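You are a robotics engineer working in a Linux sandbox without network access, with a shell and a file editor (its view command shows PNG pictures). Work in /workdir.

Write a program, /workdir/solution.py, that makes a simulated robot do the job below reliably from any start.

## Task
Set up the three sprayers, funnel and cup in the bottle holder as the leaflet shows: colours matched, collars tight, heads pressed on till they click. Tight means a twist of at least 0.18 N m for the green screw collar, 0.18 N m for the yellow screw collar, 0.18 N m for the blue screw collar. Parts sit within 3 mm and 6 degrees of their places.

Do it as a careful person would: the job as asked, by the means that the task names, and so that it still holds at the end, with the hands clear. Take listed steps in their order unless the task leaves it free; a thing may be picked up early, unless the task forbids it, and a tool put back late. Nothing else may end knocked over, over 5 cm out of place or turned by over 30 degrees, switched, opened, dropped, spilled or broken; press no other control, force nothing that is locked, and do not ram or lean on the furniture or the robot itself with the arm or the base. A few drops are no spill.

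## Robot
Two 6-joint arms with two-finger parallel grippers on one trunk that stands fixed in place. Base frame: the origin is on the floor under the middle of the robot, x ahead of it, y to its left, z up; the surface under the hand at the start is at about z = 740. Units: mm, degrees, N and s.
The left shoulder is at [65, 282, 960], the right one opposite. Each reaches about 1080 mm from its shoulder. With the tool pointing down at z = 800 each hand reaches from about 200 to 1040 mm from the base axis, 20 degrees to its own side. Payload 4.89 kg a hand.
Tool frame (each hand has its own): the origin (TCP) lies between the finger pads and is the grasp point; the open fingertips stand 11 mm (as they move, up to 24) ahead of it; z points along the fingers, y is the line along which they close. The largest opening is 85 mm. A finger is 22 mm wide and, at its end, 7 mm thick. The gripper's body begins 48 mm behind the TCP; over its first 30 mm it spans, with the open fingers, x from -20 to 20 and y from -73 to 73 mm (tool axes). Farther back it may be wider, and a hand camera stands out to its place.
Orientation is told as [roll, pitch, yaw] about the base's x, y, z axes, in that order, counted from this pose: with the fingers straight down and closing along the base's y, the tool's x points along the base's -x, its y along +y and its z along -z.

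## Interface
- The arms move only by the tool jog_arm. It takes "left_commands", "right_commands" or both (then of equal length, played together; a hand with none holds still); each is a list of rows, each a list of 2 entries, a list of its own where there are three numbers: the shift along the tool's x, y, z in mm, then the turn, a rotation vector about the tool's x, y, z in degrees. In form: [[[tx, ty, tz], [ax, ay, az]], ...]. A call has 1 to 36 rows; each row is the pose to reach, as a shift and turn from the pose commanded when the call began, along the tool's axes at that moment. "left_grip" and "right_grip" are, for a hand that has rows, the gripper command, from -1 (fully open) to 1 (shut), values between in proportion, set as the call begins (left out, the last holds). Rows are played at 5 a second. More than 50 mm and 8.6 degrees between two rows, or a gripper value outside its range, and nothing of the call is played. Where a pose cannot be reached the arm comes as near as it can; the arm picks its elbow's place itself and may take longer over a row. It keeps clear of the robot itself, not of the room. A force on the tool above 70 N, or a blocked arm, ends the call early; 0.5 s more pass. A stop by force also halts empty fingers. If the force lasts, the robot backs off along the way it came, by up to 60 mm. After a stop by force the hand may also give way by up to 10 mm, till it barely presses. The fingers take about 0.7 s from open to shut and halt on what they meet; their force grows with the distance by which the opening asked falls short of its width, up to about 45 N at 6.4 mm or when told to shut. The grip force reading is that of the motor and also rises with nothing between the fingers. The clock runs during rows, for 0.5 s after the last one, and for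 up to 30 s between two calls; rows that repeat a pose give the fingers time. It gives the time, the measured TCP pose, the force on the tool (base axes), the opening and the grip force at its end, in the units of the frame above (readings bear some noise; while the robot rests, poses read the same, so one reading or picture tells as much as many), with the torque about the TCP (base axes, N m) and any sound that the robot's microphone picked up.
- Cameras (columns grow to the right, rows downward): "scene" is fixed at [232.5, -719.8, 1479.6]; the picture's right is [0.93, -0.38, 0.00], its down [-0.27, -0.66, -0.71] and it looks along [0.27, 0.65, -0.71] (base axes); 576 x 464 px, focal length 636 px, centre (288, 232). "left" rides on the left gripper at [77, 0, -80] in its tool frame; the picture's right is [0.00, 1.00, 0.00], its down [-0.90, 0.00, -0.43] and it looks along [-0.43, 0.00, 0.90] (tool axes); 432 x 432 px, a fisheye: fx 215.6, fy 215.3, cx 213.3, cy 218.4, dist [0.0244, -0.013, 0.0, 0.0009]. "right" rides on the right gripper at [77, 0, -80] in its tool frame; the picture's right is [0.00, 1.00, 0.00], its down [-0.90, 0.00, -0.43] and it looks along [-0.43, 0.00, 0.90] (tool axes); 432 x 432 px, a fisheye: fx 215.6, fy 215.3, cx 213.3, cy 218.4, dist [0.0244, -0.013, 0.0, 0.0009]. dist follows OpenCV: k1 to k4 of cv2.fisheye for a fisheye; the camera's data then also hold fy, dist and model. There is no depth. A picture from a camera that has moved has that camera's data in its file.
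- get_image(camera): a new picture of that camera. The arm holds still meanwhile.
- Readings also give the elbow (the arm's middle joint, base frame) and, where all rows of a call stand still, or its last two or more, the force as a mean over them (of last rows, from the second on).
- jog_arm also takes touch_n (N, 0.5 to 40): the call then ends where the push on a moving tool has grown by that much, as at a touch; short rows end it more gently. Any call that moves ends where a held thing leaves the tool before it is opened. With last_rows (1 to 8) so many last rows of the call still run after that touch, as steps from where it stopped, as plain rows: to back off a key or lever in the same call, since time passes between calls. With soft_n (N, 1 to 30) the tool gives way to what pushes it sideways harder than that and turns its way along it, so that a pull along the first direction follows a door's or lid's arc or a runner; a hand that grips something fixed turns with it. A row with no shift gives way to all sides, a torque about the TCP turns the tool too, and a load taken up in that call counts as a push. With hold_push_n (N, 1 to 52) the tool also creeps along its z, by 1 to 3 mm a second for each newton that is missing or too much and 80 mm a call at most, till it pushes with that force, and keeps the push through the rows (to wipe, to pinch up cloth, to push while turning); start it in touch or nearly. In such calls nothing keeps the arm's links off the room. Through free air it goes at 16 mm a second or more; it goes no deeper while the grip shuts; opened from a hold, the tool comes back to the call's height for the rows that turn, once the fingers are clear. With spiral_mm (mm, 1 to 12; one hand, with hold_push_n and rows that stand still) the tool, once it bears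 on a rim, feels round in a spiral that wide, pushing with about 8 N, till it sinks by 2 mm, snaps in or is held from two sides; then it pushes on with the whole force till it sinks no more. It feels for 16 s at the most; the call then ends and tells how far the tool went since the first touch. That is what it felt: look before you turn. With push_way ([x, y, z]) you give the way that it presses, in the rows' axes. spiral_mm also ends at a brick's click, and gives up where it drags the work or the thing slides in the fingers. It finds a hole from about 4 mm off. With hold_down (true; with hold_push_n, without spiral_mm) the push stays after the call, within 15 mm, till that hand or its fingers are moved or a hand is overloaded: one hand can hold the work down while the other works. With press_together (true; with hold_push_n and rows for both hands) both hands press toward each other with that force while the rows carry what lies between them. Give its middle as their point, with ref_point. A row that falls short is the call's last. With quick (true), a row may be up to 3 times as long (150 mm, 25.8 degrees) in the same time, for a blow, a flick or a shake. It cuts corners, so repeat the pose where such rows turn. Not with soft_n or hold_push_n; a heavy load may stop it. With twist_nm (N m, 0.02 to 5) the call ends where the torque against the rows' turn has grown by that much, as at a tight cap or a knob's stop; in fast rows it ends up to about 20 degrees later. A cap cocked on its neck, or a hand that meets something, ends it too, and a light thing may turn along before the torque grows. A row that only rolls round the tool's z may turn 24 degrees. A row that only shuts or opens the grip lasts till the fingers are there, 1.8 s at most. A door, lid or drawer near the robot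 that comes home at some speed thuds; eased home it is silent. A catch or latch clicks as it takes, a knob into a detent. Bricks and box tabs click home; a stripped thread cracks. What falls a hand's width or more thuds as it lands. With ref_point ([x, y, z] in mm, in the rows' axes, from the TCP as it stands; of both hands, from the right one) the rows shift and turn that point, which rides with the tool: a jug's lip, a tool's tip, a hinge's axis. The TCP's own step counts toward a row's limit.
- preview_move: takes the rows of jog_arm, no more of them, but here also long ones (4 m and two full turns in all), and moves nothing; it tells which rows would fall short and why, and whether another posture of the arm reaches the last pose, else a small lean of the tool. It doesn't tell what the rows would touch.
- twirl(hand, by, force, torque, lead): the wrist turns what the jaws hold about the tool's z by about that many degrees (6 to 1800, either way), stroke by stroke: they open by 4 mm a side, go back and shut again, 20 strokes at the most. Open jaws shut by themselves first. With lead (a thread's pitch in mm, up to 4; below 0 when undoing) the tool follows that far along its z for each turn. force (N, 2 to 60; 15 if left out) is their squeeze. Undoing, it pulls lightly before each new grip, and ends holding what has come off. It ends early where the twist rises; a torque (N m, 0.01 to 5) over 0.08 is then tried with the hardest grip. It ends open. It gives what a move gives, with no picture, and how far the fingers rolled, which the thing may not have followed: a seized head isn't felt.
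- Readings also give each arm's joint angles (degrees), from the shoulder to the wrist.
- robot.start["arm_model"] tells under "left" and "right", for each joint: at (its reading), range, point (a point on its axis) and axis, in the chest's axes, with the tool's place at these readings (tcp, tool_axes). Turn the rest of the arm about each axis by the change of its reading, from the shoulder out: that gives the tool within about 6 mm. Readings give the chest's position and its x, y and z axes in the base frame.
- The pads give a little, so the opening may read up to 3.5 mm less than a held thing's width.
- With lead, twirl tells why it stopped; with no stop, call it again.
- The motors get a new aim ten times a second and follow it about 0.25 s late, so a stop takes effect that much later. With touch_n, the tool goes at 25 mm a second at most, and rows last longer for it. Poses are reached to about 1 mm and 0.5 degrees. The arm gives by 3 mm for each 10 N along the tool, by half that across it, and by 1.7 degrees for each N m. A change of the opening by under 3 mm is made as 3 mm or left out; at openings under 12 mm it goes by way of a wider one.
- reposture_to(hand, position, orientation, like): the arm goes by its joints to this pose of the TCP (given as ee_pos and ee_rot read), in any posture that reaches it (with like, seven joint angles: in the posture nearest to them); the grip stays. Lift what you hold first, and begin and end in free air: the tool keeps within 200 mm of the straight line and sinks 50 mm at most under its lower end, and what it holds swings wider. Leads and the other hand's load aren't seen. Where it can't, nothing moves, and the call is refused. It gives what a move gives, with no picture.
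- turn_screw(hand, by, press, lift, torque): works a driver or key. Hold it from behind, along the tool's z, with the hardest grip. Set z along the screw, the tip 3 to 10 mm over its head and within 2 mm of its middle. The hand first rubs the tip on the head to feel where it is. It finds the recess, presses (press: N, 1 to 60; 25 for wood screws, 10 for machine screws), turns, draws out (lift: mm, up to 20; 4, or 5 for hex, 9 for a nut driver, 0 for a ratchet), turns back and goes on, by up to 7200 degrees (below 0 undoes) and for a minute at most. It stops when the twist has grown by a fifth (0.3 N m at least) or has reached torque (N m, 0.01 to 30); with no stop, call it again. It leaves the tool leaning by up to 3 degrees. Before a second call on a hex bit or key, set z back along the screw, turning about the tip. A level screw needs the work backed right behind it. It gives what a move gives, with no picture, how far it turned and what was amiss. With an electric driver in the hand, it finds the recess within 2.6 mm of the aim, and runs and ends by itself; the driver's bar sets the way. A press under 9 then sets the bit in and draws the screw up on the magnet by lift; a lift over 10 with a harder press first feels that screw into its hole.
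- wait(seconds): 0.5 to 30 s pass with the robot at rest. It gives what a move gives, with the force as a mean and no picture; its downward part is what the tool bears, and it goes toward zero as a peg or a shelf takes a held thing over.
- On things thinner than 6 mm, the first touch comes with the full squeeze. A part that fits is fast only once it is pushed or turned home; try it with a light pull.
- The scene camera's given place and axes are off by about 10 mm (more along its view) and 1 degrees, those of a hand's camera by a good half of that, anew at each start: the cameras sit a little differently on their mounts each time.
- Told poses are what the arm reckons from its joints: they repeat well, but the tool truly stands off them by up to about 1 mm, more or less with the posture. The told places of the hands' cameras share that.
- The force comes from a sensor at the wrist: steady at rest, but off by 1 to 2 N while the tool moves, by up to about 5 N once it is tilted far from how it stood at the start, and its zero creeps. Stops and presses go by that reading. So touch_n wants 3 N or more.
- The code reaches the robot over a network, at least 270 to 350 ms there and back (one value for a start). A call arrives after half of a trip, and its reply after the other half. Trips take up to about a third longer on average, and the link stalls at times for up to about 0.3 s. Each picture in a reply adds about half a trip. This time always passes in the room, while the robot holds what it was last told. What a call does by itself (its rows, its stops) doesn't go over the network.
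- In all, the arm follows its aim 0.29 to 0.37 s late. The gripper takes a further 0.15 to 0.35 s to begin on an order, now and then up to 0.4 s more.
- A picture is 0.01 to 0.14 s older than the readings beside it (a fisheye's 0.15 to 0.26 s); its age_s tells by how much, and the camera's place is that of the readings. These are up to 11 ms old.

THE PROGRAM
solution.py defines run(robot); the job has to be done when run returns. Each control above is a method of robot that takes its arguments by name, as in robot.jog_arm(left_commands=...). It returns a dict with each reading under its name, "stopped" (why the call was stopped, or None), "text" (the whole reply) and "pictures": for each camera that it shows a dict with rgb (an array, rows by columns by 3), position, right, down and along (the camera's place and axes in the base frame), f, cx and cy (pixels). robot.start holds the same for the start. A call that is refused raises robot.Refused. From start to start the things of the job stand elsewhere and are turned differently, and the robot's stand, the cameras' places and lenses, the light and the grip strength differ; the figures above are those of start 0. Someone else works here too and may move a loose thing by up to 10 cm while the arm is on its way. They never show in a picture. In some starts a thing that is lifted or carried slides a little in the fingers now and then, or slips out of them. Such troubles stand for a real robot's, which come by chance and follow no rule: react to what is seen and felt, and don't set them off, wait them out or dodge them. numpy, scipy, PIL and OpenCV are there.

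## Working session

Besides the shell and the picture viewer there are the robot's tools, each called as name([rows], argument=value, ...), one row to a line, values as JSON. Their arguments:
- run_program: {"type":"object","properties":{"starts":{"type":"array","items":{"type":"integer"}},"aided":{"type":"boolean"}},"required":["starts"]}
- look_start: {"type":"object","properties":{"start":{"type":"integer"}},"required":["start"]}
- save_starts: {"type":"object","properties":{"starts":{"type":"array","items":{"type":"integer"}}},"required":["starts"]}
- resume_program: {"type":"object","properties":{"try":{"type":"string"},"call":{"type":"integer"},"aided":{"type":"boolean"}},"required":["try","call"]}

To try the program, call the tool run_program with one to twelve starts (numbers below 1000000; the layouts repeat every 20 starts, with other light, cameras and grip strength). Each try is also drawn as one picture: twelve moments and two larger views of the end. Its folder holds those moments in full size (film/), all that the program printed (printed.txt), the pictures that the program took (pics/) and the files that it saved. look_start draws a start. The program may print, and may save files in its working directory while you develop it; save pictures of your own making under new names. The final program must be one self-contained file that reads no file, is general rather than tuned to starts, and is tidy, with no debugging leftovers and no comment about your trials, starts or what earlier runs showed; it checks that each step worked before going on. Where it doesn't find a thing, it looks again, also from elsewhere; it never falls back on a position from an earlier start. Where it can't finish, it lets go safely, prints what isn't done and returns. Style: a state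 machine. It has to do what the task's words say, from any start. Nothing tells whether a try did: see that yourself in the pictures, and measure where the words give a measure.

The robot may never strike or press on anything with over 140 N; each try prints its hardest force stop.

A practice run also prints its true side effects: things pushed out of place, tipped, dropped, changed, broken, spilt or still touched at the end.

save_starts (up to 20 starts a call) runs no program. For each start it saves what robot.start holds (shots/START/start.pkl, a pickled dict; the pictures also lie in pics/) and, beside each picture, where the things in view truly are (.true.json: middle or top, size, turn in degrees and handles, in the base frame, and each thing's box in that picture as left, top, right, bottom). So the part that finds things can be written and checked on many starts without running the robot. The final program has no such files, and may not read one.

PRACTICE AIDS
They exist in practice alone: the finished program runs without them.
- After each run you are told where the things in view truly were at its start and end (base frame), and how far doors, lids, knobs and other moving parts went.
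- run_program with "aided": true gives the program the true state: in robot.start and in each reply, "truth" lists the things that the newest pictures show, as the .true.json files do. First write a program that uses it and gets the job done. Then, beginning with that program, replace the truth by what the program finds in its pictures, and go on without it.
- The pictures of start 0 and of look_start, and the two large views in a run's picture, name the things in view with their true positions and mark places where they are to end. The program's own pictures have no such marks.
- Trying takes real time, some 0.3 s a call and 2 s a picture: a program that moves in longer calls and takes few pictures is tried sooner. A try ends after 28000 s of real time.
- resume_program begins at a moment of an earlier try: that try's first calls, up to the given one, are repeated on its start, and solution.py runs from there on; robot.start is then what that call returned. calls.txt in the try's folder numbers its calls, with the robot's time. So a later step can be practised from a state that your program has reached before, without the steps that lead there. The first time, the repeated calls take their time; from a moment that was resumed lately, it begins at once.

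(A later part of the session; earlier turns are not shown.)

View /workdir/v/a.png

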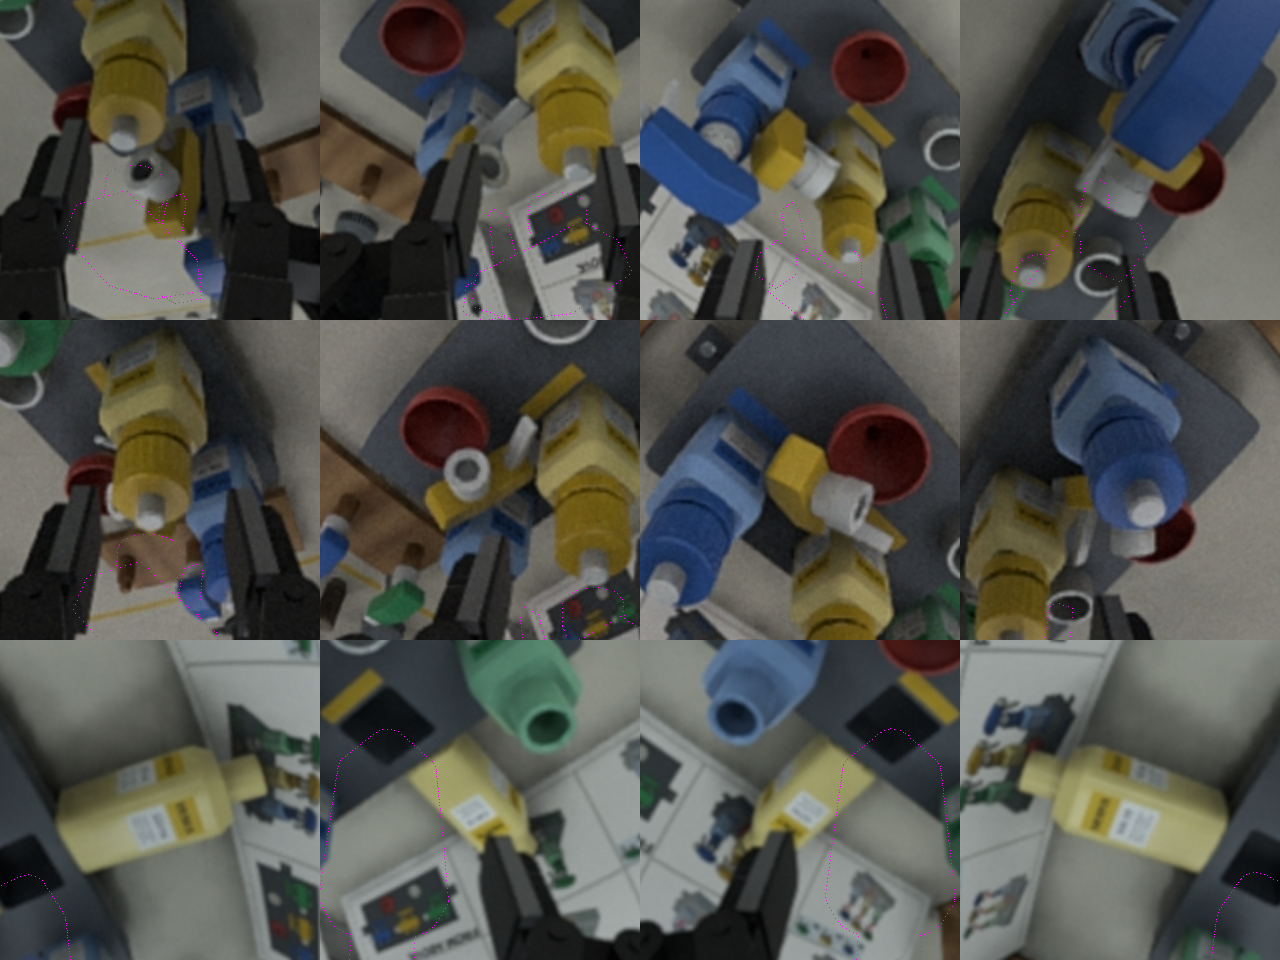

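```bash
cd /workdir && wc -l dev/src/*.py && cat dev/src/00_head.py dev/src/10_geometry.py dev/src/20_shapes.py
```

```text
   13 dev/src/00_head.py
  191 dev/src/10_geometry.py
  131 dev/src/20_shapes.py
  328 dev/src/30_vision.py
   89 dev/src/35_search.py
  262 dev/src/40_world.py
  129 dev/src/50_arms.py
  203 dev/src/60_plan.py
  352 dev/src/70_job.py
 1698 total
"""Sets up three sprayers, a funnel and a cup in the bottle holder, in the order of the leaflet."""

import copy
import functools
import itertools
from dataclasses import dataclass, field, replace
from enum import Enum, auto

import cv2
import numpy as np
from scipy import ndimage
from scipy.spatial import ConvexHull
from scipy.spatial.transform import Rotation


# ---------------------------------------------------------------- geometry

X, Y, Z = np.eye(3)


def unit(vectors):
    return vectors / (np.linalg.norm(vectors, axis=-1, keepdims=True) + 1e-12)


def turn(vector):
    """Rotation matrix of a rotation vector in degrees."""
    return Rotation.from_rotvec(np.asarray(vector, float), degrees=True).as_matrix()


def turn_vector(rotation):
    return Rotation.from_matrix(rotation).as_rotvec(degrees=True)


def frame(origin=(0, 0, 0), rotation=np.eye(3)):
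    pose = np.eye(4)
    pose[:3, :3], pose[:3, 3] = rotation, origin
    return pose


def invert(pose):
    return frame(-pose[:3, :3].T @ pose[:3, 3], pose[:3, :3].T)


def apply(pose, points):
    return np.asarray(points, float) @ pose[:3, :3].T + pose[:3, 3]


def shifted(pose, shift):
    return frame(pose[:3, 3] + shift, pose[:3, :3])


def turned(pose, vector, pivot):
    """The pose after a turn about a point."""
    return frame(pivot, turn(vector)) @ shifted(pose, -np.asarray(pivot))


def wrap(angle, period=360.0):
    return (angle + period / 2) % period - period / 2


def heading(vector):
    return np.degrees(np.arctan2(vector[1], vector[0]))


def angle_between(a, b):
    return np.degrees(np.arctan2(np.linalg.norm(np.cross(a, b)), np.dot(a, b)))


def swing(a, b):
    """The least rotation that takes direction a to direction b."""
    return turn(unit(np.cross(a, b)) * angle_between(a, b))


def blend(start, end, share):
    """The pose that lies this share of the way from start to end."""
    rotation = turn(share * turn_vector(end[:3, :3] @ start[:3, :3].T)) @ start[:3, :3]
    return frame(start[:3, 3] + share * (end[:3, 3] - start[:3, 3]), rotation)


def circle(radius, z, centre=(0, 0), count=28):
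    """Corners of the polygon that keeps closest to a level circle."""
    a = np.arange(count) * 2 * np.pi / count
    radius = radius * (1 + (np.pi / count) ** 2 / 3)
    return np.column_stack([centre[0] + radius * np.cos(a), centre[1] + radius * np.sin(a), np.full(count, z)])


def rounded(half_x, half_y, radius, z, centre=(0, 0)):
    """Corners of a level rectangle with rounded corners."""
    points = []
    for quarter, (sx, sy) in enumerate([(1, 1), (-1, 1), (-1, -1), (1, -1)]):
        for a in (quarter + np.linspace(0, 1, 4)) * np.pi / 2:
            points.append([centre[0] + sx * (half_x - radius) + radius * np.cos(a),
                           centre[1] + sy * (half_y - radius) + radius * np.sin(a), z])
    return np.array(points)


def box(xs, ys, zs):
    return np.array(list(itertools.product(xs, ys, zs)), float)


def lathe(*profile, centre=(0, 0), count=28):
    """Corners of a round solid, from (radius, height) pairs."""
    return np.vstack([circle(radius, z, centre, count) for radius, z in profile])


def extrude(profile, half_y):
    """Corners of a prism along y, from (x, z) pairs."""
    return np.array([[x, y, z] for x, z in profile for y in (-half_y, half_y)], float)


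def points_along(starts, ends, spacing):
    """Evenly spaced points on a list of segments, with the index of each point's segment."""
    lengths = np.linalg.norm(ends - starts, axis=1)
    reach = np.cumsum(lengths)
    at = np.arange(spacing / 2, reach[-1] if len(reach) else 0, spacing)
    index = np.searchsorted(reach, at)
    share = 1 - (reach[index] - at) / lengths[index]
    return starts[index] + share[:, None] * (ends - starts)[index], index


class Shape:
    """A rigid body made of coloured convex solids, with flat marks (holes, stripes) on upward faces."""

    def __init__(self, solids, marks=()):
        self.corners = [np.asarray(corners, float) for corners, _ in solids]
        self.colours = np.array([colour for _, colour in solids])
        self.marks = list(marks)
        hulls = [ConvexHull(corners) for corners in self.corners]
        planes = [hull.equations[np.unique(hull.equations.round(4), axis=0, return_index=True)[1]]
                  for hull in hulls]
        most = max(map(len, planes))
        self.planes = np.array([p[np.arange(most) % len(p)] for p in planes], np.float32)
        edges = [(hull.points[np.delete(hull.simplices[face], k)], hull.equations[[face, other]], colour)
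                 for hull, colour in zip(hulls, self.colours)
                 for face, others in enumerate(hull.neighbors) for k, other in enumerate(others)
                 if face < other and hull.equations[face, :3] @ hull.equations[other, :3] < 0.99999]
        self.edge_ends, self.edge_faces, self.edge_colours = (np.array(column) for column in zip(*edges))
        self.points = np.vstack(self.corners)
        self.centre = (self.points.min(axis=0) + self.points.max(axis=0)) / 2
        self.radius = np.linalg.norm(self.points - self.centre, axis=1).max()

    def skin(self):
        """Points spread over the body's surface."""
        hulls = [ConvexHull(corners) for corners in self.corners]
        starts = np.vstack([hull.points[hull.simplices].reshape(-1, 3) for hull in hulls])
        ends = np.vstack([hull.points[np.roll(hull.simplices, 1, axis=1)].reshape(-1, 3) for hull in hulls])
        points = np.vstack([self.points, points_along(starts, ends, 4.0)[0]])
        points = points[self.gap(points) > -1]
        return points[np.unique(np.round(points / 7), axis=0, return_index=True)[1]]

    def core(self):
        """Points spread through the body, away from its surface."""
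        areas = np.array([ConvexHull(corners).area for corners in self.corners])
        pick = np.random.default_rng(0).choice
        return np.vstack([0.3 * corners.mean(axis=0) + 0.7 * pick(corners, (int(count) + 1, 2)).mean(axis=1)
                          for corners, count in zip(self.corners, 100 * areas / areas.sum())])

    def only_marks(self, colours):
        """The marks of these colours, as thin solids."""
        return Shape([(np.vstack([corners - Z, corners + Z]), colour) for corners, colour in self.marks if colour in colours])

    def cast(self, origins, rays, grow=0.0):
        """How far each ray goes till it meets the body (inf if never), and the colour that it meets."""
        rays = np.asarray(rays, np.float32)
        normals = self.planes[..., :3].reshape(-1, 3).T
        size = (-1,) + self.planes.shape[:2]
        height = (np.asarray(origins, np.float32) @ normals).reshape(size) + self.planes[..., 3] - np.float32(grow)
        slope = (rays @ normals).reshape(size)
        slope[np.abs(slope) < 1e-7] = 1e-7
        crossing = -height / slope
        enter = np.where(slope < 0, crossing, -np.inf).max(axis=2)
        leave = np.where(slope > 0, crossing, np.inf).min(axis=2)
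        enter[(enter >= leave) | (leave < 0)] = np.inf
        return enter.min(axis=1), self.colours[enter.argmin(axis=1)]

    def gap(self, points, solids=slice(None)):
        """A lower bound on each point's distance from the body, below zero inside it."""
        points = np.asarray(points, np.float32)
        return np.min([(points @ planes[:, :3].T + planes[:, 3]).max(axis=1) for planes in self.planes[solids]], axis=0)

    def outline(self, eye, spacing):
        """The colour edges that show from eye: points, outward normals across the view, inside colours."""
        front = self.edge_faces[..., :3] @ eye + self.edge_faces[..., 3] > 0
        rim = front[:, 0] != front[:, 1]
        starts, ends = self.edge_ends[rim, 0], self.edge_ends[rim, 1]
        outward, colours = self.edge_faces[rim, :, :3].sum(axis=1), self.edge_colours[rim]
        painted = np.zeros(len(starts), bool)
        for corners, colour in self.marks:
            if eye[2] > corners[0, 2] + 0.2 * np.linalg.norm(eye - corners[0]):
                following = np.roll(corners, -1, axis=0)
                starts, ends = np.vstack([starts, corners]), np.vstack([ends, following])
                outward = np.vstack([outward, np.cross(following - corners, Z)])
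                colours = np.append(colours, [colour] * len(corners))
                painted = np.append(painted, [True] * len(corners))
        points, index = points_along(starts, ends, spacing)
        normals = unit(np.cross((ends - starts)[index], points - eye))
        normals *= np.sign(np.sum(normals * outward[index], axis=1))[:, None]
        depth, behind = self.cast(eye, unit(points + 0.4 * normals - eye))
        hidden = depth < np.linalg.norm(points - eye, axis=1) - 2.5
        merged = np.isfinite(depth) & (behind == colours[index]) & ~painted[index]
        keep = ~hidden & ~merged
        return points[keep], normals[keep], colours[index][keep]


# ---------------------------------------------------------------- the things and the hand (mm)

GREEN, YELLOW, BLUE, RED, WOOD, WHITE, DARK = range(7)
COLOUR_NAMES = {GREEN: "green", YELLOW: "yellow", BLUE: "blue"}

TABLE = 740.0
HOLDER_TOP, POCKET_FLOOR = 40.0, 6.0
POCKETS = {GREEN: (30.0, 90.0), YELLOW: (30.0, 0.0), BLUE: (30.0, -90.0)}
CUP_HOLE, FUNNEL_HOLE = (-37.0, 45.0), (-37.0, -45.0)
RACK_SLOTS = [(-57.0, 0, 10), (0, 0, 10), (57.0, 0, 10)]
PEG_HEIGHT = 41.5
ON_PEG = frame(PEG_HEIGHT * Z, turn(3 * Y))  # a loose head hangs its nose a little

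HOLDER = Shape(
    [(np.vstack([rounded(66, 128, 7, 0), rounded(66, 128, 7, HOLDER_TOP)]), DARK)],
    [(rounded(22.5, 22.5, 3.5, HOLDER_TOP, at), DARK) for at in POCKETS.values()]
    + [(rounded(5.75, 22.4, 0.1, HOLDER_TOP, (x - 31.5, y)), colour) for colour, (x, y) in POCKETS.items()]
    + [(circle(18.1, HOLDER_TOP, CUP_HOLE), DARK), (circle(6.0, HOLDER_TOP, FUNNEL_HOLE), DARK)])
RACK = Shape([(box((-84, 84), (-30, 30), (0, 8)), WOOD), (box((-84, 84), (-22, 22), (114, 122)), WOOD),
              (box((-84, -75), (-22, 22), (7, 115)), WOOD), (box((75, 84), (-22, 22), (7, 115)), WOOD)])
STAND = Shape([(box((-101, 101), (-51, 51), (0, 10)), WOOD)])
BLOCK = Shape([(box((-26, 26), (-26, 26), (0, 40)), WOOD)], [(circle(6, 40), DARK)])
LEAFLET = Shape([(extrude([(0, 0), (152, 264), (160, 264), (160, 0)], 212), WHITE)])
SHEET = Shape([(extrude([(0, 0), (152, 264), (154, 263), (2, 0)], 212), WHITE)])
PEG = Shape([(lathe((9, 0), (9, PEG_HEIGHT), count=12), WOOD), (lathe((5, 40), (5, 52), count=12), WOOD)])

TUBE = Shape([(lathe((11.6, 112.5), (11.6, 122)), WHITE), (lathe((7.6, 103), (7.6, 113), count=16), WHITE),
              (lathe((3.1, 8), (3.1, 104), count=10), WHITE), (lathe((3.3, 0), (3.3, 8), count=10), DARK)])
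CUP = Shape([(lathe((17.4, 0), (17.7, 56)), WHITE)], [(circle(14.3, 56), DARK)])
FUNNEL = Shape([(lathe((5, 27.3), (22.8, 51), (23.4, 61.7)), RED), (lathe((5.4, 1), (5.2, 28), count=12), RED)])


def hoop(outer, inner, bottom, top, count=12):
    """The convex pieces of a ring."""
    rims = np.stack([circle(radius, z, count=2 * count) for radius in (outer, inner) for z in (bottom, top)])
    return [rims[:, np.arange(2 * k, 2 * k + 3) % (2 * count)].reshape(-1, 3) for k in range(count)]


def bottle_shape(colour):
    body = np.vstack([rounded(20.4, 20.4, 7.8, 0), rounded(21.9, 21.9, 8.8, 2), rounded(21.9, 21.9, 8.8, 88),
                      rounded(17.2, 17.2, 8.3, 98.7)])
    return Shape([(body, colour), (lathe((12.3, 97), (12.3, 121)), colour)], [(circle(8.6, 121), DARK)])


def ring_shape(colour):
    return Shape([(piece, colour) for piece in hoop(17.6, 12.65, 0.6, 9.3)])


def collar_shape(colour):
    return Shape([(lathe((16.5, 0.7), (16.5, 22.2), (15.7, 24.2)), colour), (lathe((5.6, 23), (5.6, 34.5)), WHITE)])


def head_shape(colour):
    body = extrude([(-21.2, 19.3), (35.4, 23.1), (36.7, 37.4), (2.2, 42.3), (-25.9, 33.9)], 10.6)
    return Shape([(body, colour), (box((35.5, 48.1), (-6.3, 6.3), (24, 37)), WHITE),
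                  (lathe((11.7, 0), (11.7, 9)), WHITE), (lathe((10, 8), (10, 22)), WHITE),
                  (extrude([(24.2, 23), (31.2, 23.3), (41, -13.1), (37, -13.4)], 4), WHITE)])


@dataclass(frozen=True)
class Hold:
    """A place where the fingers can take a part."""
    middle: tuple
    width: float
    depth: float  # how far past the middle the fingertips reach when they come from above
    azimuth: float = 0.0  # of the line along which they close, from the part's y
    room: float = 15.0  # how much wider they open


@dataclass(frozen=True)
class Kind:
    name: str
    sides: int  # how often it looks the same in one turn about its axis; 0 if it is round
    holds: tuple  # the best one first
    lying: tuple  # the turns (rotation vectors) that lay it on its side
    entry: float  # height of its foot over the table where it begins to go in
    seat: float  # and where it comes to rest
    slack: float = 2.5  # how far above that a light push may leave it
    stands: bool = True  # on the bare table

    @property
    def depth(self):
        return self.entry - self.seat


ON_ITS_SIDE = ((0, 90, 0),)
FUNNELS = Kind("funnel", 0, (Hold((0, 0, 56), 47, 13), Hold((0, 0, 14), 11, 8)), ((0, 71, 0),), HOLDER_TOP, 11,
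               stands=False)
CUPS = Kind("cup", 0, (Hold((0, 0, 48), 35, 11), Hold((0, 0, 28), 35, 11), Hold((0, 0, 10), 35, 8)), ON_ITS_SIDE,
            HOLDER_TOP, POCKET_FLOOR)
BOTTLES = Kind("bottle", 4, (Hold((0, 0, 80), 44, 16), Hold((0, 0, 50), 44, 14), Hold((0, 0, 20), 44, 14)), ON_ITS_SIDE,
               HOLDER_TOP, POCKET_FLOOR)
RINGS = Kind("neck ring", 0, (Hold((0, 0, 6), 35, 4.4),), ON_ITS_SIDE, 127, 104)
TUBES = Kind("dip tube", 0, (Hold((0, 0, 118), 24, 4.4), Hold((0, 0, 85), 6, 6), Hold((0, 0, 30), 6, 6)),
             ((0, 85.6, 0),), 127, 14.5, stands=False)
COLLARS = Kind("screw collar", 0, (Hold((0, 0, 14), 33, 9),), ON_ITS_SIDE, 136.5, 124)
HEADS = Kind("spray head", 1, (Hold((0, 0, 31), 22, 12), Hold((0, 0, 31), 22, 12, 180), Hold((11, 0, 30), 74, 9, 90),
                               Hold((11, 0, 30), 74, 9, 270)), ((90, 0, 0), (-90, 0, 0)), 151.5, 142.5, 8.3, False)
LEAFLET_STEPS = [(FUNNELS, CUPS), (BOTTLES,), (RINGS,), (TUBES,), (COLLARS,), (HEADS,)]

NOZZLE_HEADING = -90.0
TIGHT_COLLAR, THREAD_LEAD, COLLAR_TWIST = 117.0, 3.0, 0.25
FEWEST_DEGREES = 500  # a collar that is firm after less of a turn sits askew


def finger_reach(opening):
    """How far the fingertips stand ahead of the tool's origin at this opening."""
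    return np.sqrt(57.5 ** 2 - (opening / 2 - 5.65) ** 2) - 33.0


@functools.lru_cache(maxsize=None)
def hand_shape(opening):
    """The gripper with its camera and wrist, in the tool frame."""
    tip, pad = finger_reach(opening), opening / 2
    knuckle = 68.0 + 5.0 * (opening / 85.0) ** 2
    solids = [box((-20, 20), (-25, 25), (-48, -100)), box((-20, 20), (-43, 43), (-70, -100)),
              lathe((40, -97), (40, -200), count=12), lathe((60, -195), (60, -290), count=8),
              box((64, 102), (-15, 15), (-82, -118)), box((35, 70), (-10, 10), (-100, -128)),
              box((-58, -30), (-16, 16), (-80, -122))]
    for side in (np.array([1, 1, 1]), np.array([1, -1, 1])):
        solids += [
            side * np.vstack([box((-11, 11), (pad, pad + 7), (tip,)),
                              box((-11, 11), (pad, pad + 14), (tip - 9, tip - 40))]),
            side * np.vstack([box((-14, 14), (pad, pad + 18), (tip - 37,)),
                              box((-14, 14), (pad, pad + 34), (tip - 45, tip - 54))]),
            side * np.vstack([box((-20, 20), (pad - 1, pad + 14), (tip - 44,)), box((-20, 20), (6, 21), (-82,))]),
            side * np.vstack([box((-10, 10), (pad + 18, pad + 34), (tip - 48,)),
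                              box((-10, 10), (40, knuckle), (-72, -93))])]
    return Shape([(corners, DARK) for corners in solids])
```

```bash
cd /workdir && cat dev/src/30_vision.py dev/src/35_search.py
```

```text
# ---------------------------------------------------------------- cameras

CAMERA_MOUNT = frame((77, 0, -80), np.array([[0, -0.90328, -0.42905], [1, 0, 0], [0, -0.42905, 0.90328]]))
HUES = {GREEN: (205, 24), YELLOW: (279, 11), BLUE: (127, 22), RED: (353, 18), WOOD: (313, 14)}


def ramp(value, low, high):
    return np.clip((value - low) / (high - low), 0, 1)


def log_colour(rgb):
    """Red and blue against green, and brightness, as logarithms."""
    red, green, blue = np.moveaxis(np.log(np.maximum(rgb, 0) + 4.0), -1, 0)
    return np.stack([red - green, blue - green, (red + green + blue) / 3], axis=-1)


def hue_shares(tone):
    """How much each tone, taken against the table's, has each hue (last axis, 0 to 1)."""
    red, blue = tone[..., 0] + 0.02, tone[..., 1] - 0.04
    hue = np.degrees(np.arctan2(blue, red))
    vivid = ramp(np.hypot(red, blue), 0.14, 0.30) * ramp(tone[..., 2], -2.6, -2.1)
    return np.stack([vivid * ramp(np.abs(wrap(hue - middle)), width + 8, width) for middle, width in HUES.values()], -1)


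def colour_level(tone, colour):
    """A level that falls by 1 or more from a thing of this colour to what lies around it."""
    if colour == DARK:
        return -2.0 * tone[..., 2]
    if colour == WHITE:
        return 2.5 * tone[..., 2] - 3.0 * np.hypot(tone[..., 0] + 0.03, tone[..., 1] - 0.08)
    along, across = np.moveaxis(tone[..., :2] @ turn(HUES[colour][0] * Z)[:2, :2], -1, 0)
    return np.clip(6.0 * (along - np.abs(across)), -1.0, None)


@dataclass
class Camera:
    """What has been learnt about one hand's camera."""
    correction: np.ndarray = field(default_factory=frame)
    table_tint: np.ndarray = field(default_factory=lambda: np.zeros(2))
    margin: float = 7.0


class View:
    """One picture from a hand's fisheye camera."""

    def __init__(self, picture, camera, opening):
        self.camera, self.opening = camera, int(round(opening))
        self.rgb = np.ascontiguousarray(picture["rgb"])
        u, _, vt = np.linalg.svd(np.column_stack([picture["right"], picture["down"], picture["along"]]))
        self.told = frame(picture["position"], u @ vt)
        self.tool = self.told @ invert(CAMERA_MOUNT)
        self.focal = np.array([picture["f"], picture["fy"]])
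        self.middle = np.array([picture["cx"], picture["cy"]])
        self.distortion = np.append(np.asarray(picture["dist"])[::-1], 1.0)

    @property
    def pose(self):
        return self.told @ self.camera.correction

    @property
    def eye(self):
        return self.pose[:3, 3]

    def project(self, points):
        local = apply(invert(self.pose), points)
        across = np.hypot(local[..., 0], local[..., 1]) + 1e-9
        angle = np.arctan2(across, local[..., 2])
        bent = angle * np.polyval(self.distortion, np.minimum(angle, 1.5) ** 2)
        return (self.middle + self.focal * local[..., :2] * (bent / across)[..., None]).astype(np.float32)

    def rays(self):
        """The camera-frame ray through every fourth pixel."""
        height, width = self.rgb.shape[:2]
        spot = (np.stack(np.meshgrid(np.arange(1.5, width, 4), np.arange(1.5, height, 4)), -1) - self.middle) / self.focal
        bent = angle = np.linalg.norm(spot, axis=-1, keepdims=True)
        for _ in range(5):
            angle = bent / np.polyval(self.distortion, angle ** 2)
        return np.concatenate([unit(spot) * np.sin(angle), np.cos(angle)], axis=-1)

    def clear(self, things=()):
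        """1 where the picture shows the room, 0 on the hand, on these things and outside the lens's circle."""
        mount = CAMERA_MOUNT @ self.camera.correction
        rays = self.rays.reshape(-1, 3) @ mount[:3, :3].T
        depth, _ = hand_shape(self.opening).cast(mount[:3, 3] + 45 * rays, rays, self.camera.margin)
        clear = np.isinf(depth).reshape(self.rays.shape[:2]) & (self.rays[..., 2] > 0.53)
        clear = cv2.resize(clear.astype(np.float32), self.rgb.shape[1::-1], interpolation=cv2.INTER_LINEAR)
        for pixels in (self.project(apply(thing.pose, thing.shape.skin)) for thing in things):
            if self.in_frame(pixels).any():
                cv2.fillConvexPoly(clear, cv2.convexHull(pixels[self.in_frame(pixels)].astype(np.int32)), 0)
        return clear

    def in_frame(self, pixels):
        size = np.array(self.rgb.shape[1::-1])
        inside = np.all((pixels > 3) & (pixels < size - 4), axis=-1)
        return inside & (np.linalg.norm((pixels - self.middle) / self.focal, axis=-1) < 1.03)

    def shows(self, point):
        return bool(self.in_frame(self.project(point)) and self.past_hand(point[None])[0])

    def unhidden(self, points, others):
        """Which points lie in the picture, hidden neither by the hand nor by the other things."""
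        keep = self.in_frame(self.project(points))
        if keep.any():
            keep[keep] = self.past_hand(points[keep])
        for thing in others:
            keep &= ~thing.blocks(self.eye, points)
        return keep

    def past_hand(self, points):
        """Which points the hand itself does not hide."""
        to_tool = invert(self.tool)
        eye, local = apply(to_tool, self.eye), apply(to_tool, points)
        rays = unit(local - eye)
        depth, _ = hand_shape(self.opening).cast(eye + 45 * rays, rays, self.camera.margin)
        return depth + 45 > np.linalg.norm(local - eye, axis=1)

    def sample(self, image, pixels):
        return cv2.remap(image, pixels, None, cv2.INTER_LINEAR)

    def image(self):
        return self.rgb.astype(np.float32)

    def table_light(self):
        tone = log_colour(cv2.blur(self.image, (5, 5))[::4, ::4])
        alike = np.linalg.norm(tone[..., :2] - self.camera.table_tint, axis=-1) < 0.05
        light = tone[alike & (tone[..., 2] > 3.8), 2]
        return np.median(light) if len(light) > 50 else np.percentile(tone[..., 2], 85)

    def tone(self, rgb):
        return log_colour(rgb) - np.append(self.camera.table_tint, self.table_light).astype(np.float32)

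    def shares(self):
        """Per pixel: the share of each colour, and last how clear the pixel is."""
        tone = self.tone(cv2.GaussianBlur(self.image, (0, 0), 0.8))
        hues = hue_shares(tone)
        around = cv2.medianBlur(np.clip(tone[..., 2] * 60 + 190, 0, 255).astype(np.uint8), 41)
        lighter, pale = tone[..., 2] - (around - 190.0) / 60, ramp(np.hypot(tone[..., 0], tone[..., 1] - 0.06), 0.3, 0.15)
        shares = np.dstack([hues, pale * ramp(lighter, 0.03, 0.2), pale * ramp(lighter, -0.1, -0.5), np.ones_like(pale)])
        return (shares * self.clear()[..., None]).astype(np.float32)

    def bare(self):
        """1 where the picture shows the plain table."""
        tone = self.tone(cv2.GaussianBlur(self.image, (0, 0), 1.5))
        plain = (np.hypot(tone[..., 0], tone[..., 1]) < 0.06) & (np.hypot(*np.gradient(tone[..., 2])) < 0.025)
        return cv2.erode((plain & (tone[..., 2] > -1.0)) * self.clear(), np.ones((3, 3)))


def table_grid(xs, ys):
    return np.stack(np.meshgrid(xs, ys, [TABLE], indexing="ij"), -1)[:, :, 0]


def learn_table_tint(camera, views):
    """The commonest tint on the table's plane is the table's own, as this camera renders it."""
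    grid = table_grid(np.arange(300, 800, 6), np.arange(-450, 450, 6))
    tones = np.vstack([log_colour(view.sample(cv2.blur(view.image, (5, 5)), pixels))[view.sample(view.clear(), pixels) == 1]
                       for view in views if view.camera is camera for pixels in [view.project(grid)]])
    tints = tones[tones[:, 2] > np.percentile(tones[:, 2], 40), :2]
    camera.table_tint = np.median(tints, axis=0)
    for radius in (0.1, 0.05, 0.05):
        camera.table_tint = tints[np.linalg.norm(tints - camera.table_tint, axis=1) < radius].mean(axis=0)


@dataclass(eq=False)
class Thing:
    name: str
    shape: Shape
    pose: np.ndarray = None
    sides: int = 0
    missing: bool = True

    @property
    def middle(self):
        return apply(self.pose, self.shape.centre)

    def gap(self, points, limit):
        """The least distance of the points from this thing, up to limit."""
        near = points[np.sum((points - self.middle) ** 2, axis=1) < (self.shape.radius + limit) ** 2]
        return min(self.shape.gap(apply(invert(self.pose), near)).min(), limit) if len(near) else limit

    def blocks(self, eye, points):
        """Which points this thing hides from eye."""
        rays, to_here = unit(points - eye), self.middle - eye
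        near = np.linalg.norm(np.cross(rays, to_here), axis=1) < self.shape.radius + 1
        if near.any():
            depth, _ = self.shape.cast(apply(invert(self.pose), eye), rays[near] @ self.pose[:3, :3], 0.7)
            near[near] = depth < np.linalg.norm(points[near] - eye, axis=1) - 3
        return near


@dataclass
class Edges:
    """Outline points of a model, and how far out along their normals the picture has an edge."""
    points: np.ndarray
    normals: np.ndarray
    colours: np.ndarray
    offsets: np.ndarray
    strengths: np.ndarray
    pixel: np.ndarray

    def weights(self, reach):
        miss = self.offsets / self.pixel / max(0.25 * reach, 0.5)
        return self.strengths / (1 + miss ** 2) ** 2 / (0.6 * self.pixel) ** 2

    def slopes(self, pivot):
        """How the offsets follow a shift (mm) and a turn about pivot (degrees)."""
        return np.hstack([self.normals, np.radians(np.cross(self.points - pivot, self.normals))])

    def support(self):
        """About how many of the points lie right on an edge."""
        return np.sum(ramp(self.strengths, 0.05, 0.3) * np.exp(-0.5 * (self.offsets / self.pixel / 0.6) ** 2))

    def hits(self):
        return ramp(self.strengths, 0.05, 0.4) * ramp(np.abs(self.offsets / self.pixel), 1.5, 0.7)


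def find_edges(view, shape, pose, reach, others=()):
    """Searches the picture for the shape's outline, up to reach pixels from where it is expected."""
    eye = view.eye
    spacing = np.linalg.norm(apply(pose, shape.centre) - eye) / view.focal[0] * max(1.5, shape.radius / 30)
    points, normals, colours = shape.outline(apply(invert(pose), eye), spacing)
    points, normals = apply(pose, points), normals @ pose[:3, :3].T
    keep = view.unhidden(points, others)
    points, normals, colours = points[keep], normals[keep], colours[keep]
    pixel = np.linalg.norm(points - eye, axis=1) / view.focal[0]
    if not len(points):
        return Edges(points, normals, colours, pixel, pixel, pixel)

    steps = np.arange(-reach - 2, reach + 2.1, 0.5)
    probes = points[:, None] + normals[:, None] * (pixel[:, None] * steps)[..., None]
    rgb = ndimage.gaussian_filter1d(view.sample(view.image, view.project(probes)), 1.0, axis=1, mode="nearest")
    rows = np.arange(len(points))
    level = np.zeros(rgb.shape[:2])
    for colour in set(colours):
        level[colours == colour] = colour_level(view.tone(rgb[colours == colour]), colour)
    change = np.linalg.norm(rgb[:, 4:-2] - rgb[:, 2:-4], axis=2)
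    fitting = np.clip(level[:, :-8] - level[:, 8:], 0, 1)
    peak = (change[:, 1:-1] >= change[:, :-2]) & (change[:, 1:-1] >= change[:, 2:])
    strength = peak * fitting * ramp(change[:, 1:-1], 1.5, 10)
    best = np.argmax(strength * change[:, 1:-1] ** 0.3 * np.exp(-0.5 * (steps[4:-4] / reach) ** 2), axis=1)
    before, at, after = (change[rows, best + k] for k in range(3))
    fine = np.clip(0.5 * (before - after) / np.minimum(before - 2 * at + after, -1e-6), -0.5, 0.5)
    return Edges(points, normals, colours, (steps[4 + best] + 0.5 * fine) * pixel, strength[rows, best], pixel)


class Tracing:
    """A shape's outline just as one picture shows it; it stands in for the shape where small moves are to be told."""

    def __init__(self, view, shape, pose):
        self.centre, self.radius = shape.centre, shape.radius
        edges = find_edges(view, shape, pose, 3)
        plain = edges.strengths > 0.2
        self.points = apply(invert(pose), edges.points + edges.normals * edges.offsets[:, None])[plain]
        self.normals, self.colours = edges.normals[plain] @ pose[:3, :3], edges.colours[plain]

    def outline(self, eye, spacing):
        return self.points, self.normals, self.colours


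def agreement(found):
    """The share of the outline's points that lie on an edge of the right colour."""
    hits = np.concatenate([edges.hits() for edges in found] + [np.zeros(8)])
    return float(hits.mean())


def colour_match(shape, pose, views, others):
    """The share of the shape's visible surface that has the right hue in the views, or none if it is white."""
    matches = [np.zeros(2)]
    for view in views:
        eye = apply(invert(pose), view.eye)
        rays = unit(shape.core - eye)
        depth, colours = shape.cast(eye, rays)
        points = apply(pose, eye + rays * depth[:, None])
        keep = view.unhidden(points, others)
        if keep.any():
            hues = hue_shares(view.tone(view.sample(view.image, view.project(points[keep])[None])[0]))
            shares = np.column_stack([hues, 1 - hues.max(axis=1), 1 - hues.max(axis=1)])
            matches.append(shares[np.arange(len(shares)), colours[keep]])
    return float(np.concatenate(matches).mean())


def fit_pose(shape, guess, views, spread, reaches, others=(), about=None):
    """Moves a shape onto its edges in the views.

    spread tells how far it may lie off the guess (mm, degrees), along and around the axes of the frame about.
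    """
    about = frame(guess[:3, 3]) if about is None else about
    axes, stiffness = about[:3, :3], 1 / np.square(spread)
    pose, off = guess, np.zeros(6)
    for reach in reaches:
        found = [find_edges(view, shape, pose, reach, others) for view in views]
        matrix, pull = np.diag(stiffness), -stiffness * off
        for edges in found:
            slopes = (edges.slopes(apply(about, off[:3])).reshape(-1, 2, 3) @ axes).reshape(-1, 6)
            weights = edges.weights(reach)
            matrix = matrix + slopes.T @ (slopes * weights[:, None])
            pull = pull + slopes.T @ (weights * edges.offsets)
        off = off + np.linalg.solve(matrix, pull)
        pose = about @ frame(off[:3], turn(off[3:])) @ invert(about) @ guess
    return pose, found


def fit_cameras(views, holder):
    """Finds the holder's pose and the error of each camera's mount together; returns the pose and how well it fits."""
    cameras = list({id(view.camera): view.camera for view in views}.values())
    spread = np.array([100, 100, 0.01, 0.003, 0.003, 30] + [5, 5, 10, 0.7, 0.7, 0.7] * len(cameras))
    for reach in (16, 16, 12, 12, 8, 8, 5, 3, 2, 2, 2):
        errors = [np.append(camera.correction[:3, 3], turn_vector(camera.correction[:3, :3])) for camera in cameras]
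        matrix, pull = np.diag(1 / spread ** 2), -np.concatenate([np.zeros(6)] + errors) / spread ** 2
        found = [find_edges(view, HOLDER, holder, reach) for view in views]
        for view, edges in zip(views, found):
            slopes = np.zeros((len(edges.points), 1 + len(cameras), 6))
            slopes[:, 0] = edges.slopes(holder[:3, 3])
            own = 1 + [camera is view.camera for camera in cameras].index(True)
            slopes[:, own] = -(edges.slopes(view.eye).reshape(-1, 2, 3) @ view.pose[:3, :3]).reshape(-1, 6)
            slopes, weights = slopes.reshape(-1, len(spread)), edges.weights(reach)
            matrix += slopes.T @ (slopes * weights[:, None])
            pull += slopes.T @ (weights * edges.offsets)
        steps = np.linalg.solve(matrix, pull).reshape(-1, 6)
        holder = frame(holder[:3, 3] + steps[0, :3], turn(steps[0, 3:]) @ holder[:3, :3])
        for camera, step in zip(cameras, steps[1:]):
            camera.correction = camera.correction @ frame(step[:3], turn(step[3:]))
    return holder, min(agreement([edges for view, edges in zip(views, found) if view.camera is camera])
                       for camera in cameras)


WORK_LOW, WORK_HIGH = np.array([220.0, -620.0]), np.array([1080.0, 620.0])


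class ColourVolume:
    """How much each cell over a piece of the table has each colour, on average over the views."""

    CELL = 3.0
    LEVELS = (3, 8, 15, 22, 31, 40, 48, 56, 68, 80, 96, 118)

    def __init__(self, views, low, high):
        self.xs, self.ys = (np.arange(a, b, self.CELL) for a, b in zip(low, high))
        total = np.zeros((len(self.LEVELS), len(self.xs), len(self.ys), DARK + 2), np.float32)
        cells = table_grid(self.xs, self.ys)
        for view in views:
            shares = view.shares()
            for layer, level in zip(total, self.LEVELS):
                layer += view.sample(shares, view.project(cells + level * Z))
        self.shares = np.ascontiguousarray(np.moveaxis(total[..., :-1] / (total[..., -1:] + 0.2), -1, 0))

    def match(self, shape, rest):
        """For each cell, how well the shape, resting there, is filled and not surrounded by its colours."""
        middle = apply(rest, shape.centre)
        steps = self.CELL * np.arange(-(shape.radius // self.CELL) - 4, shape.radius // self.CELL + 5)
        cells = np.stack(np.meshgrid(middle[0] + steps, middle[1] + steps, self.LEVELS, indexing="ij"), -1)
        local = apply(invert(rest), cells.reshape(-1, 3))
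        near = np.all((local > shape.points.min(axis=0) - 12) & (local < shape.points.max(axis=0) + 12), axis=1)
        score = np.ones(self.shares.shape[2:], np.float32)
        for colour in set(shape.colours) & set(HUES) or set(shape.colours):
            gaps = np.full(len(local), np.inf)
            gaps[near] = shape.gap(local[near], shape.colours == colour)
            inside, around = gaps < 0.5, (gaps > 3) & (gaps < 10)
            kernel = (inside / max(inside.sum(), 1) - around / max(around.sum(), 1)).reshape(cells.shape[:3]).astype(np.float32)
            score = np.minimum(score, sum(cv2.filter2D(layer, -1, kernel[..., k], borderType=cv2.BORDER_CONSTANT)
                                          for k, layer in enumerate(self.shares[colour]) if kernel[..., k].any()))
        return score

    def candidates(self, shape, rests, places, each=1):
        """At each of the places that suit the shape's colours best, the poses in which it suits them best."""
        scores = np.stack([self.match(shape, rest) for rest in rests])
        best = scores.max(axis=0)
        peaks = np.argwhere((best == ndimage.maximum_filter(best, 9)) & (best > max(0.3 * best.max(), 0.02)))
        poses = []
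        for peak in sorted(peaks, key=lambda peak: -best[tuple(peak)])[:places]:
            low = np.maximum(peak - 6, 0)
            window = scores[:, low[0]:peak[0] + 7, low[1]:peak[1] + 7]
            for index in np.argsort(-window.max(axis=(1, 2)))[:each]:
                i, j = low + np.unravel_index(window[index].argmax(), window[index].shape)
                middle = apply(rests[index], shape.centre)
                poses.append(shifted(rests[index], (self.xs[i] - middle[0], self.ys[j] - middle[1], TABLE)))
        return poses


class Clutter:
    """The room that things of other jobs may take up, as distances on a grid.

    Whatever hides the plain table from all the views may be in the way.
    """

    CELL, LAYER, TOP = 4.0, 8.0, 280.0

    def __init__(self, views, known):
        cells = table_grid(np.arange(WORK_LOW[0], WORK_HIGH[0], self.CELL), np.arange(-700, 700, self.CELL))
        self.origin, self.step = cells[0, 0], np.array([self.CELL, self.CELL, self.LAYER])
        bares = [view.bare() for view in views]

        def seen_through(height):
            return sum(view.sample(bare, view.project(cells + height * Z)) for view, bare in zip(views, bares)) >= 1.5

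        bare, seen = seen_through(0), sum(view.sample(view.clear(known), view.project(cells)) for view in views) > 2.5
        on_table = ndimage.binary_erosion(bare.sum(axis=1) > 20, iterations=8)
        hidden = seen & ~bare & on_table[:, None]
        for thing in known:
            footprint = cv2.convexHull(self.index(apply(thing.pose, thing.shape.points))[:, 1::-1].astype(np.int32))
            covered = cv2.fillConvexPoly(np.zeros(hidden.shape, np.uint8), footprint, 1)
            hidden &= ndimage.distance_transform_edt(covered == 0) * self.CELL > 22
        layers = [ndimage.binary_opening(hidden, np.ones((7, 7)))]
        for height in np.arange(self.LAYER, self.TOP, self.LAYER):
            layers.append(layers[-1] & ~seen_through(height))
        taken = np.dstack(layers)
        self.distances = (ndimage.distance_transform_edt(~taken, self.step)
                          - ndimage.distance_transform_edt(taken, self.step)).astype(np.float32)

    def index(self, points):
        return (points - self.origin) / self.step

    def gap(self, points, limit):
        return min(ndimage.map_coordinates(self.distances, self.index(points).T, order=1, cval=limit).min(), limit)
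```

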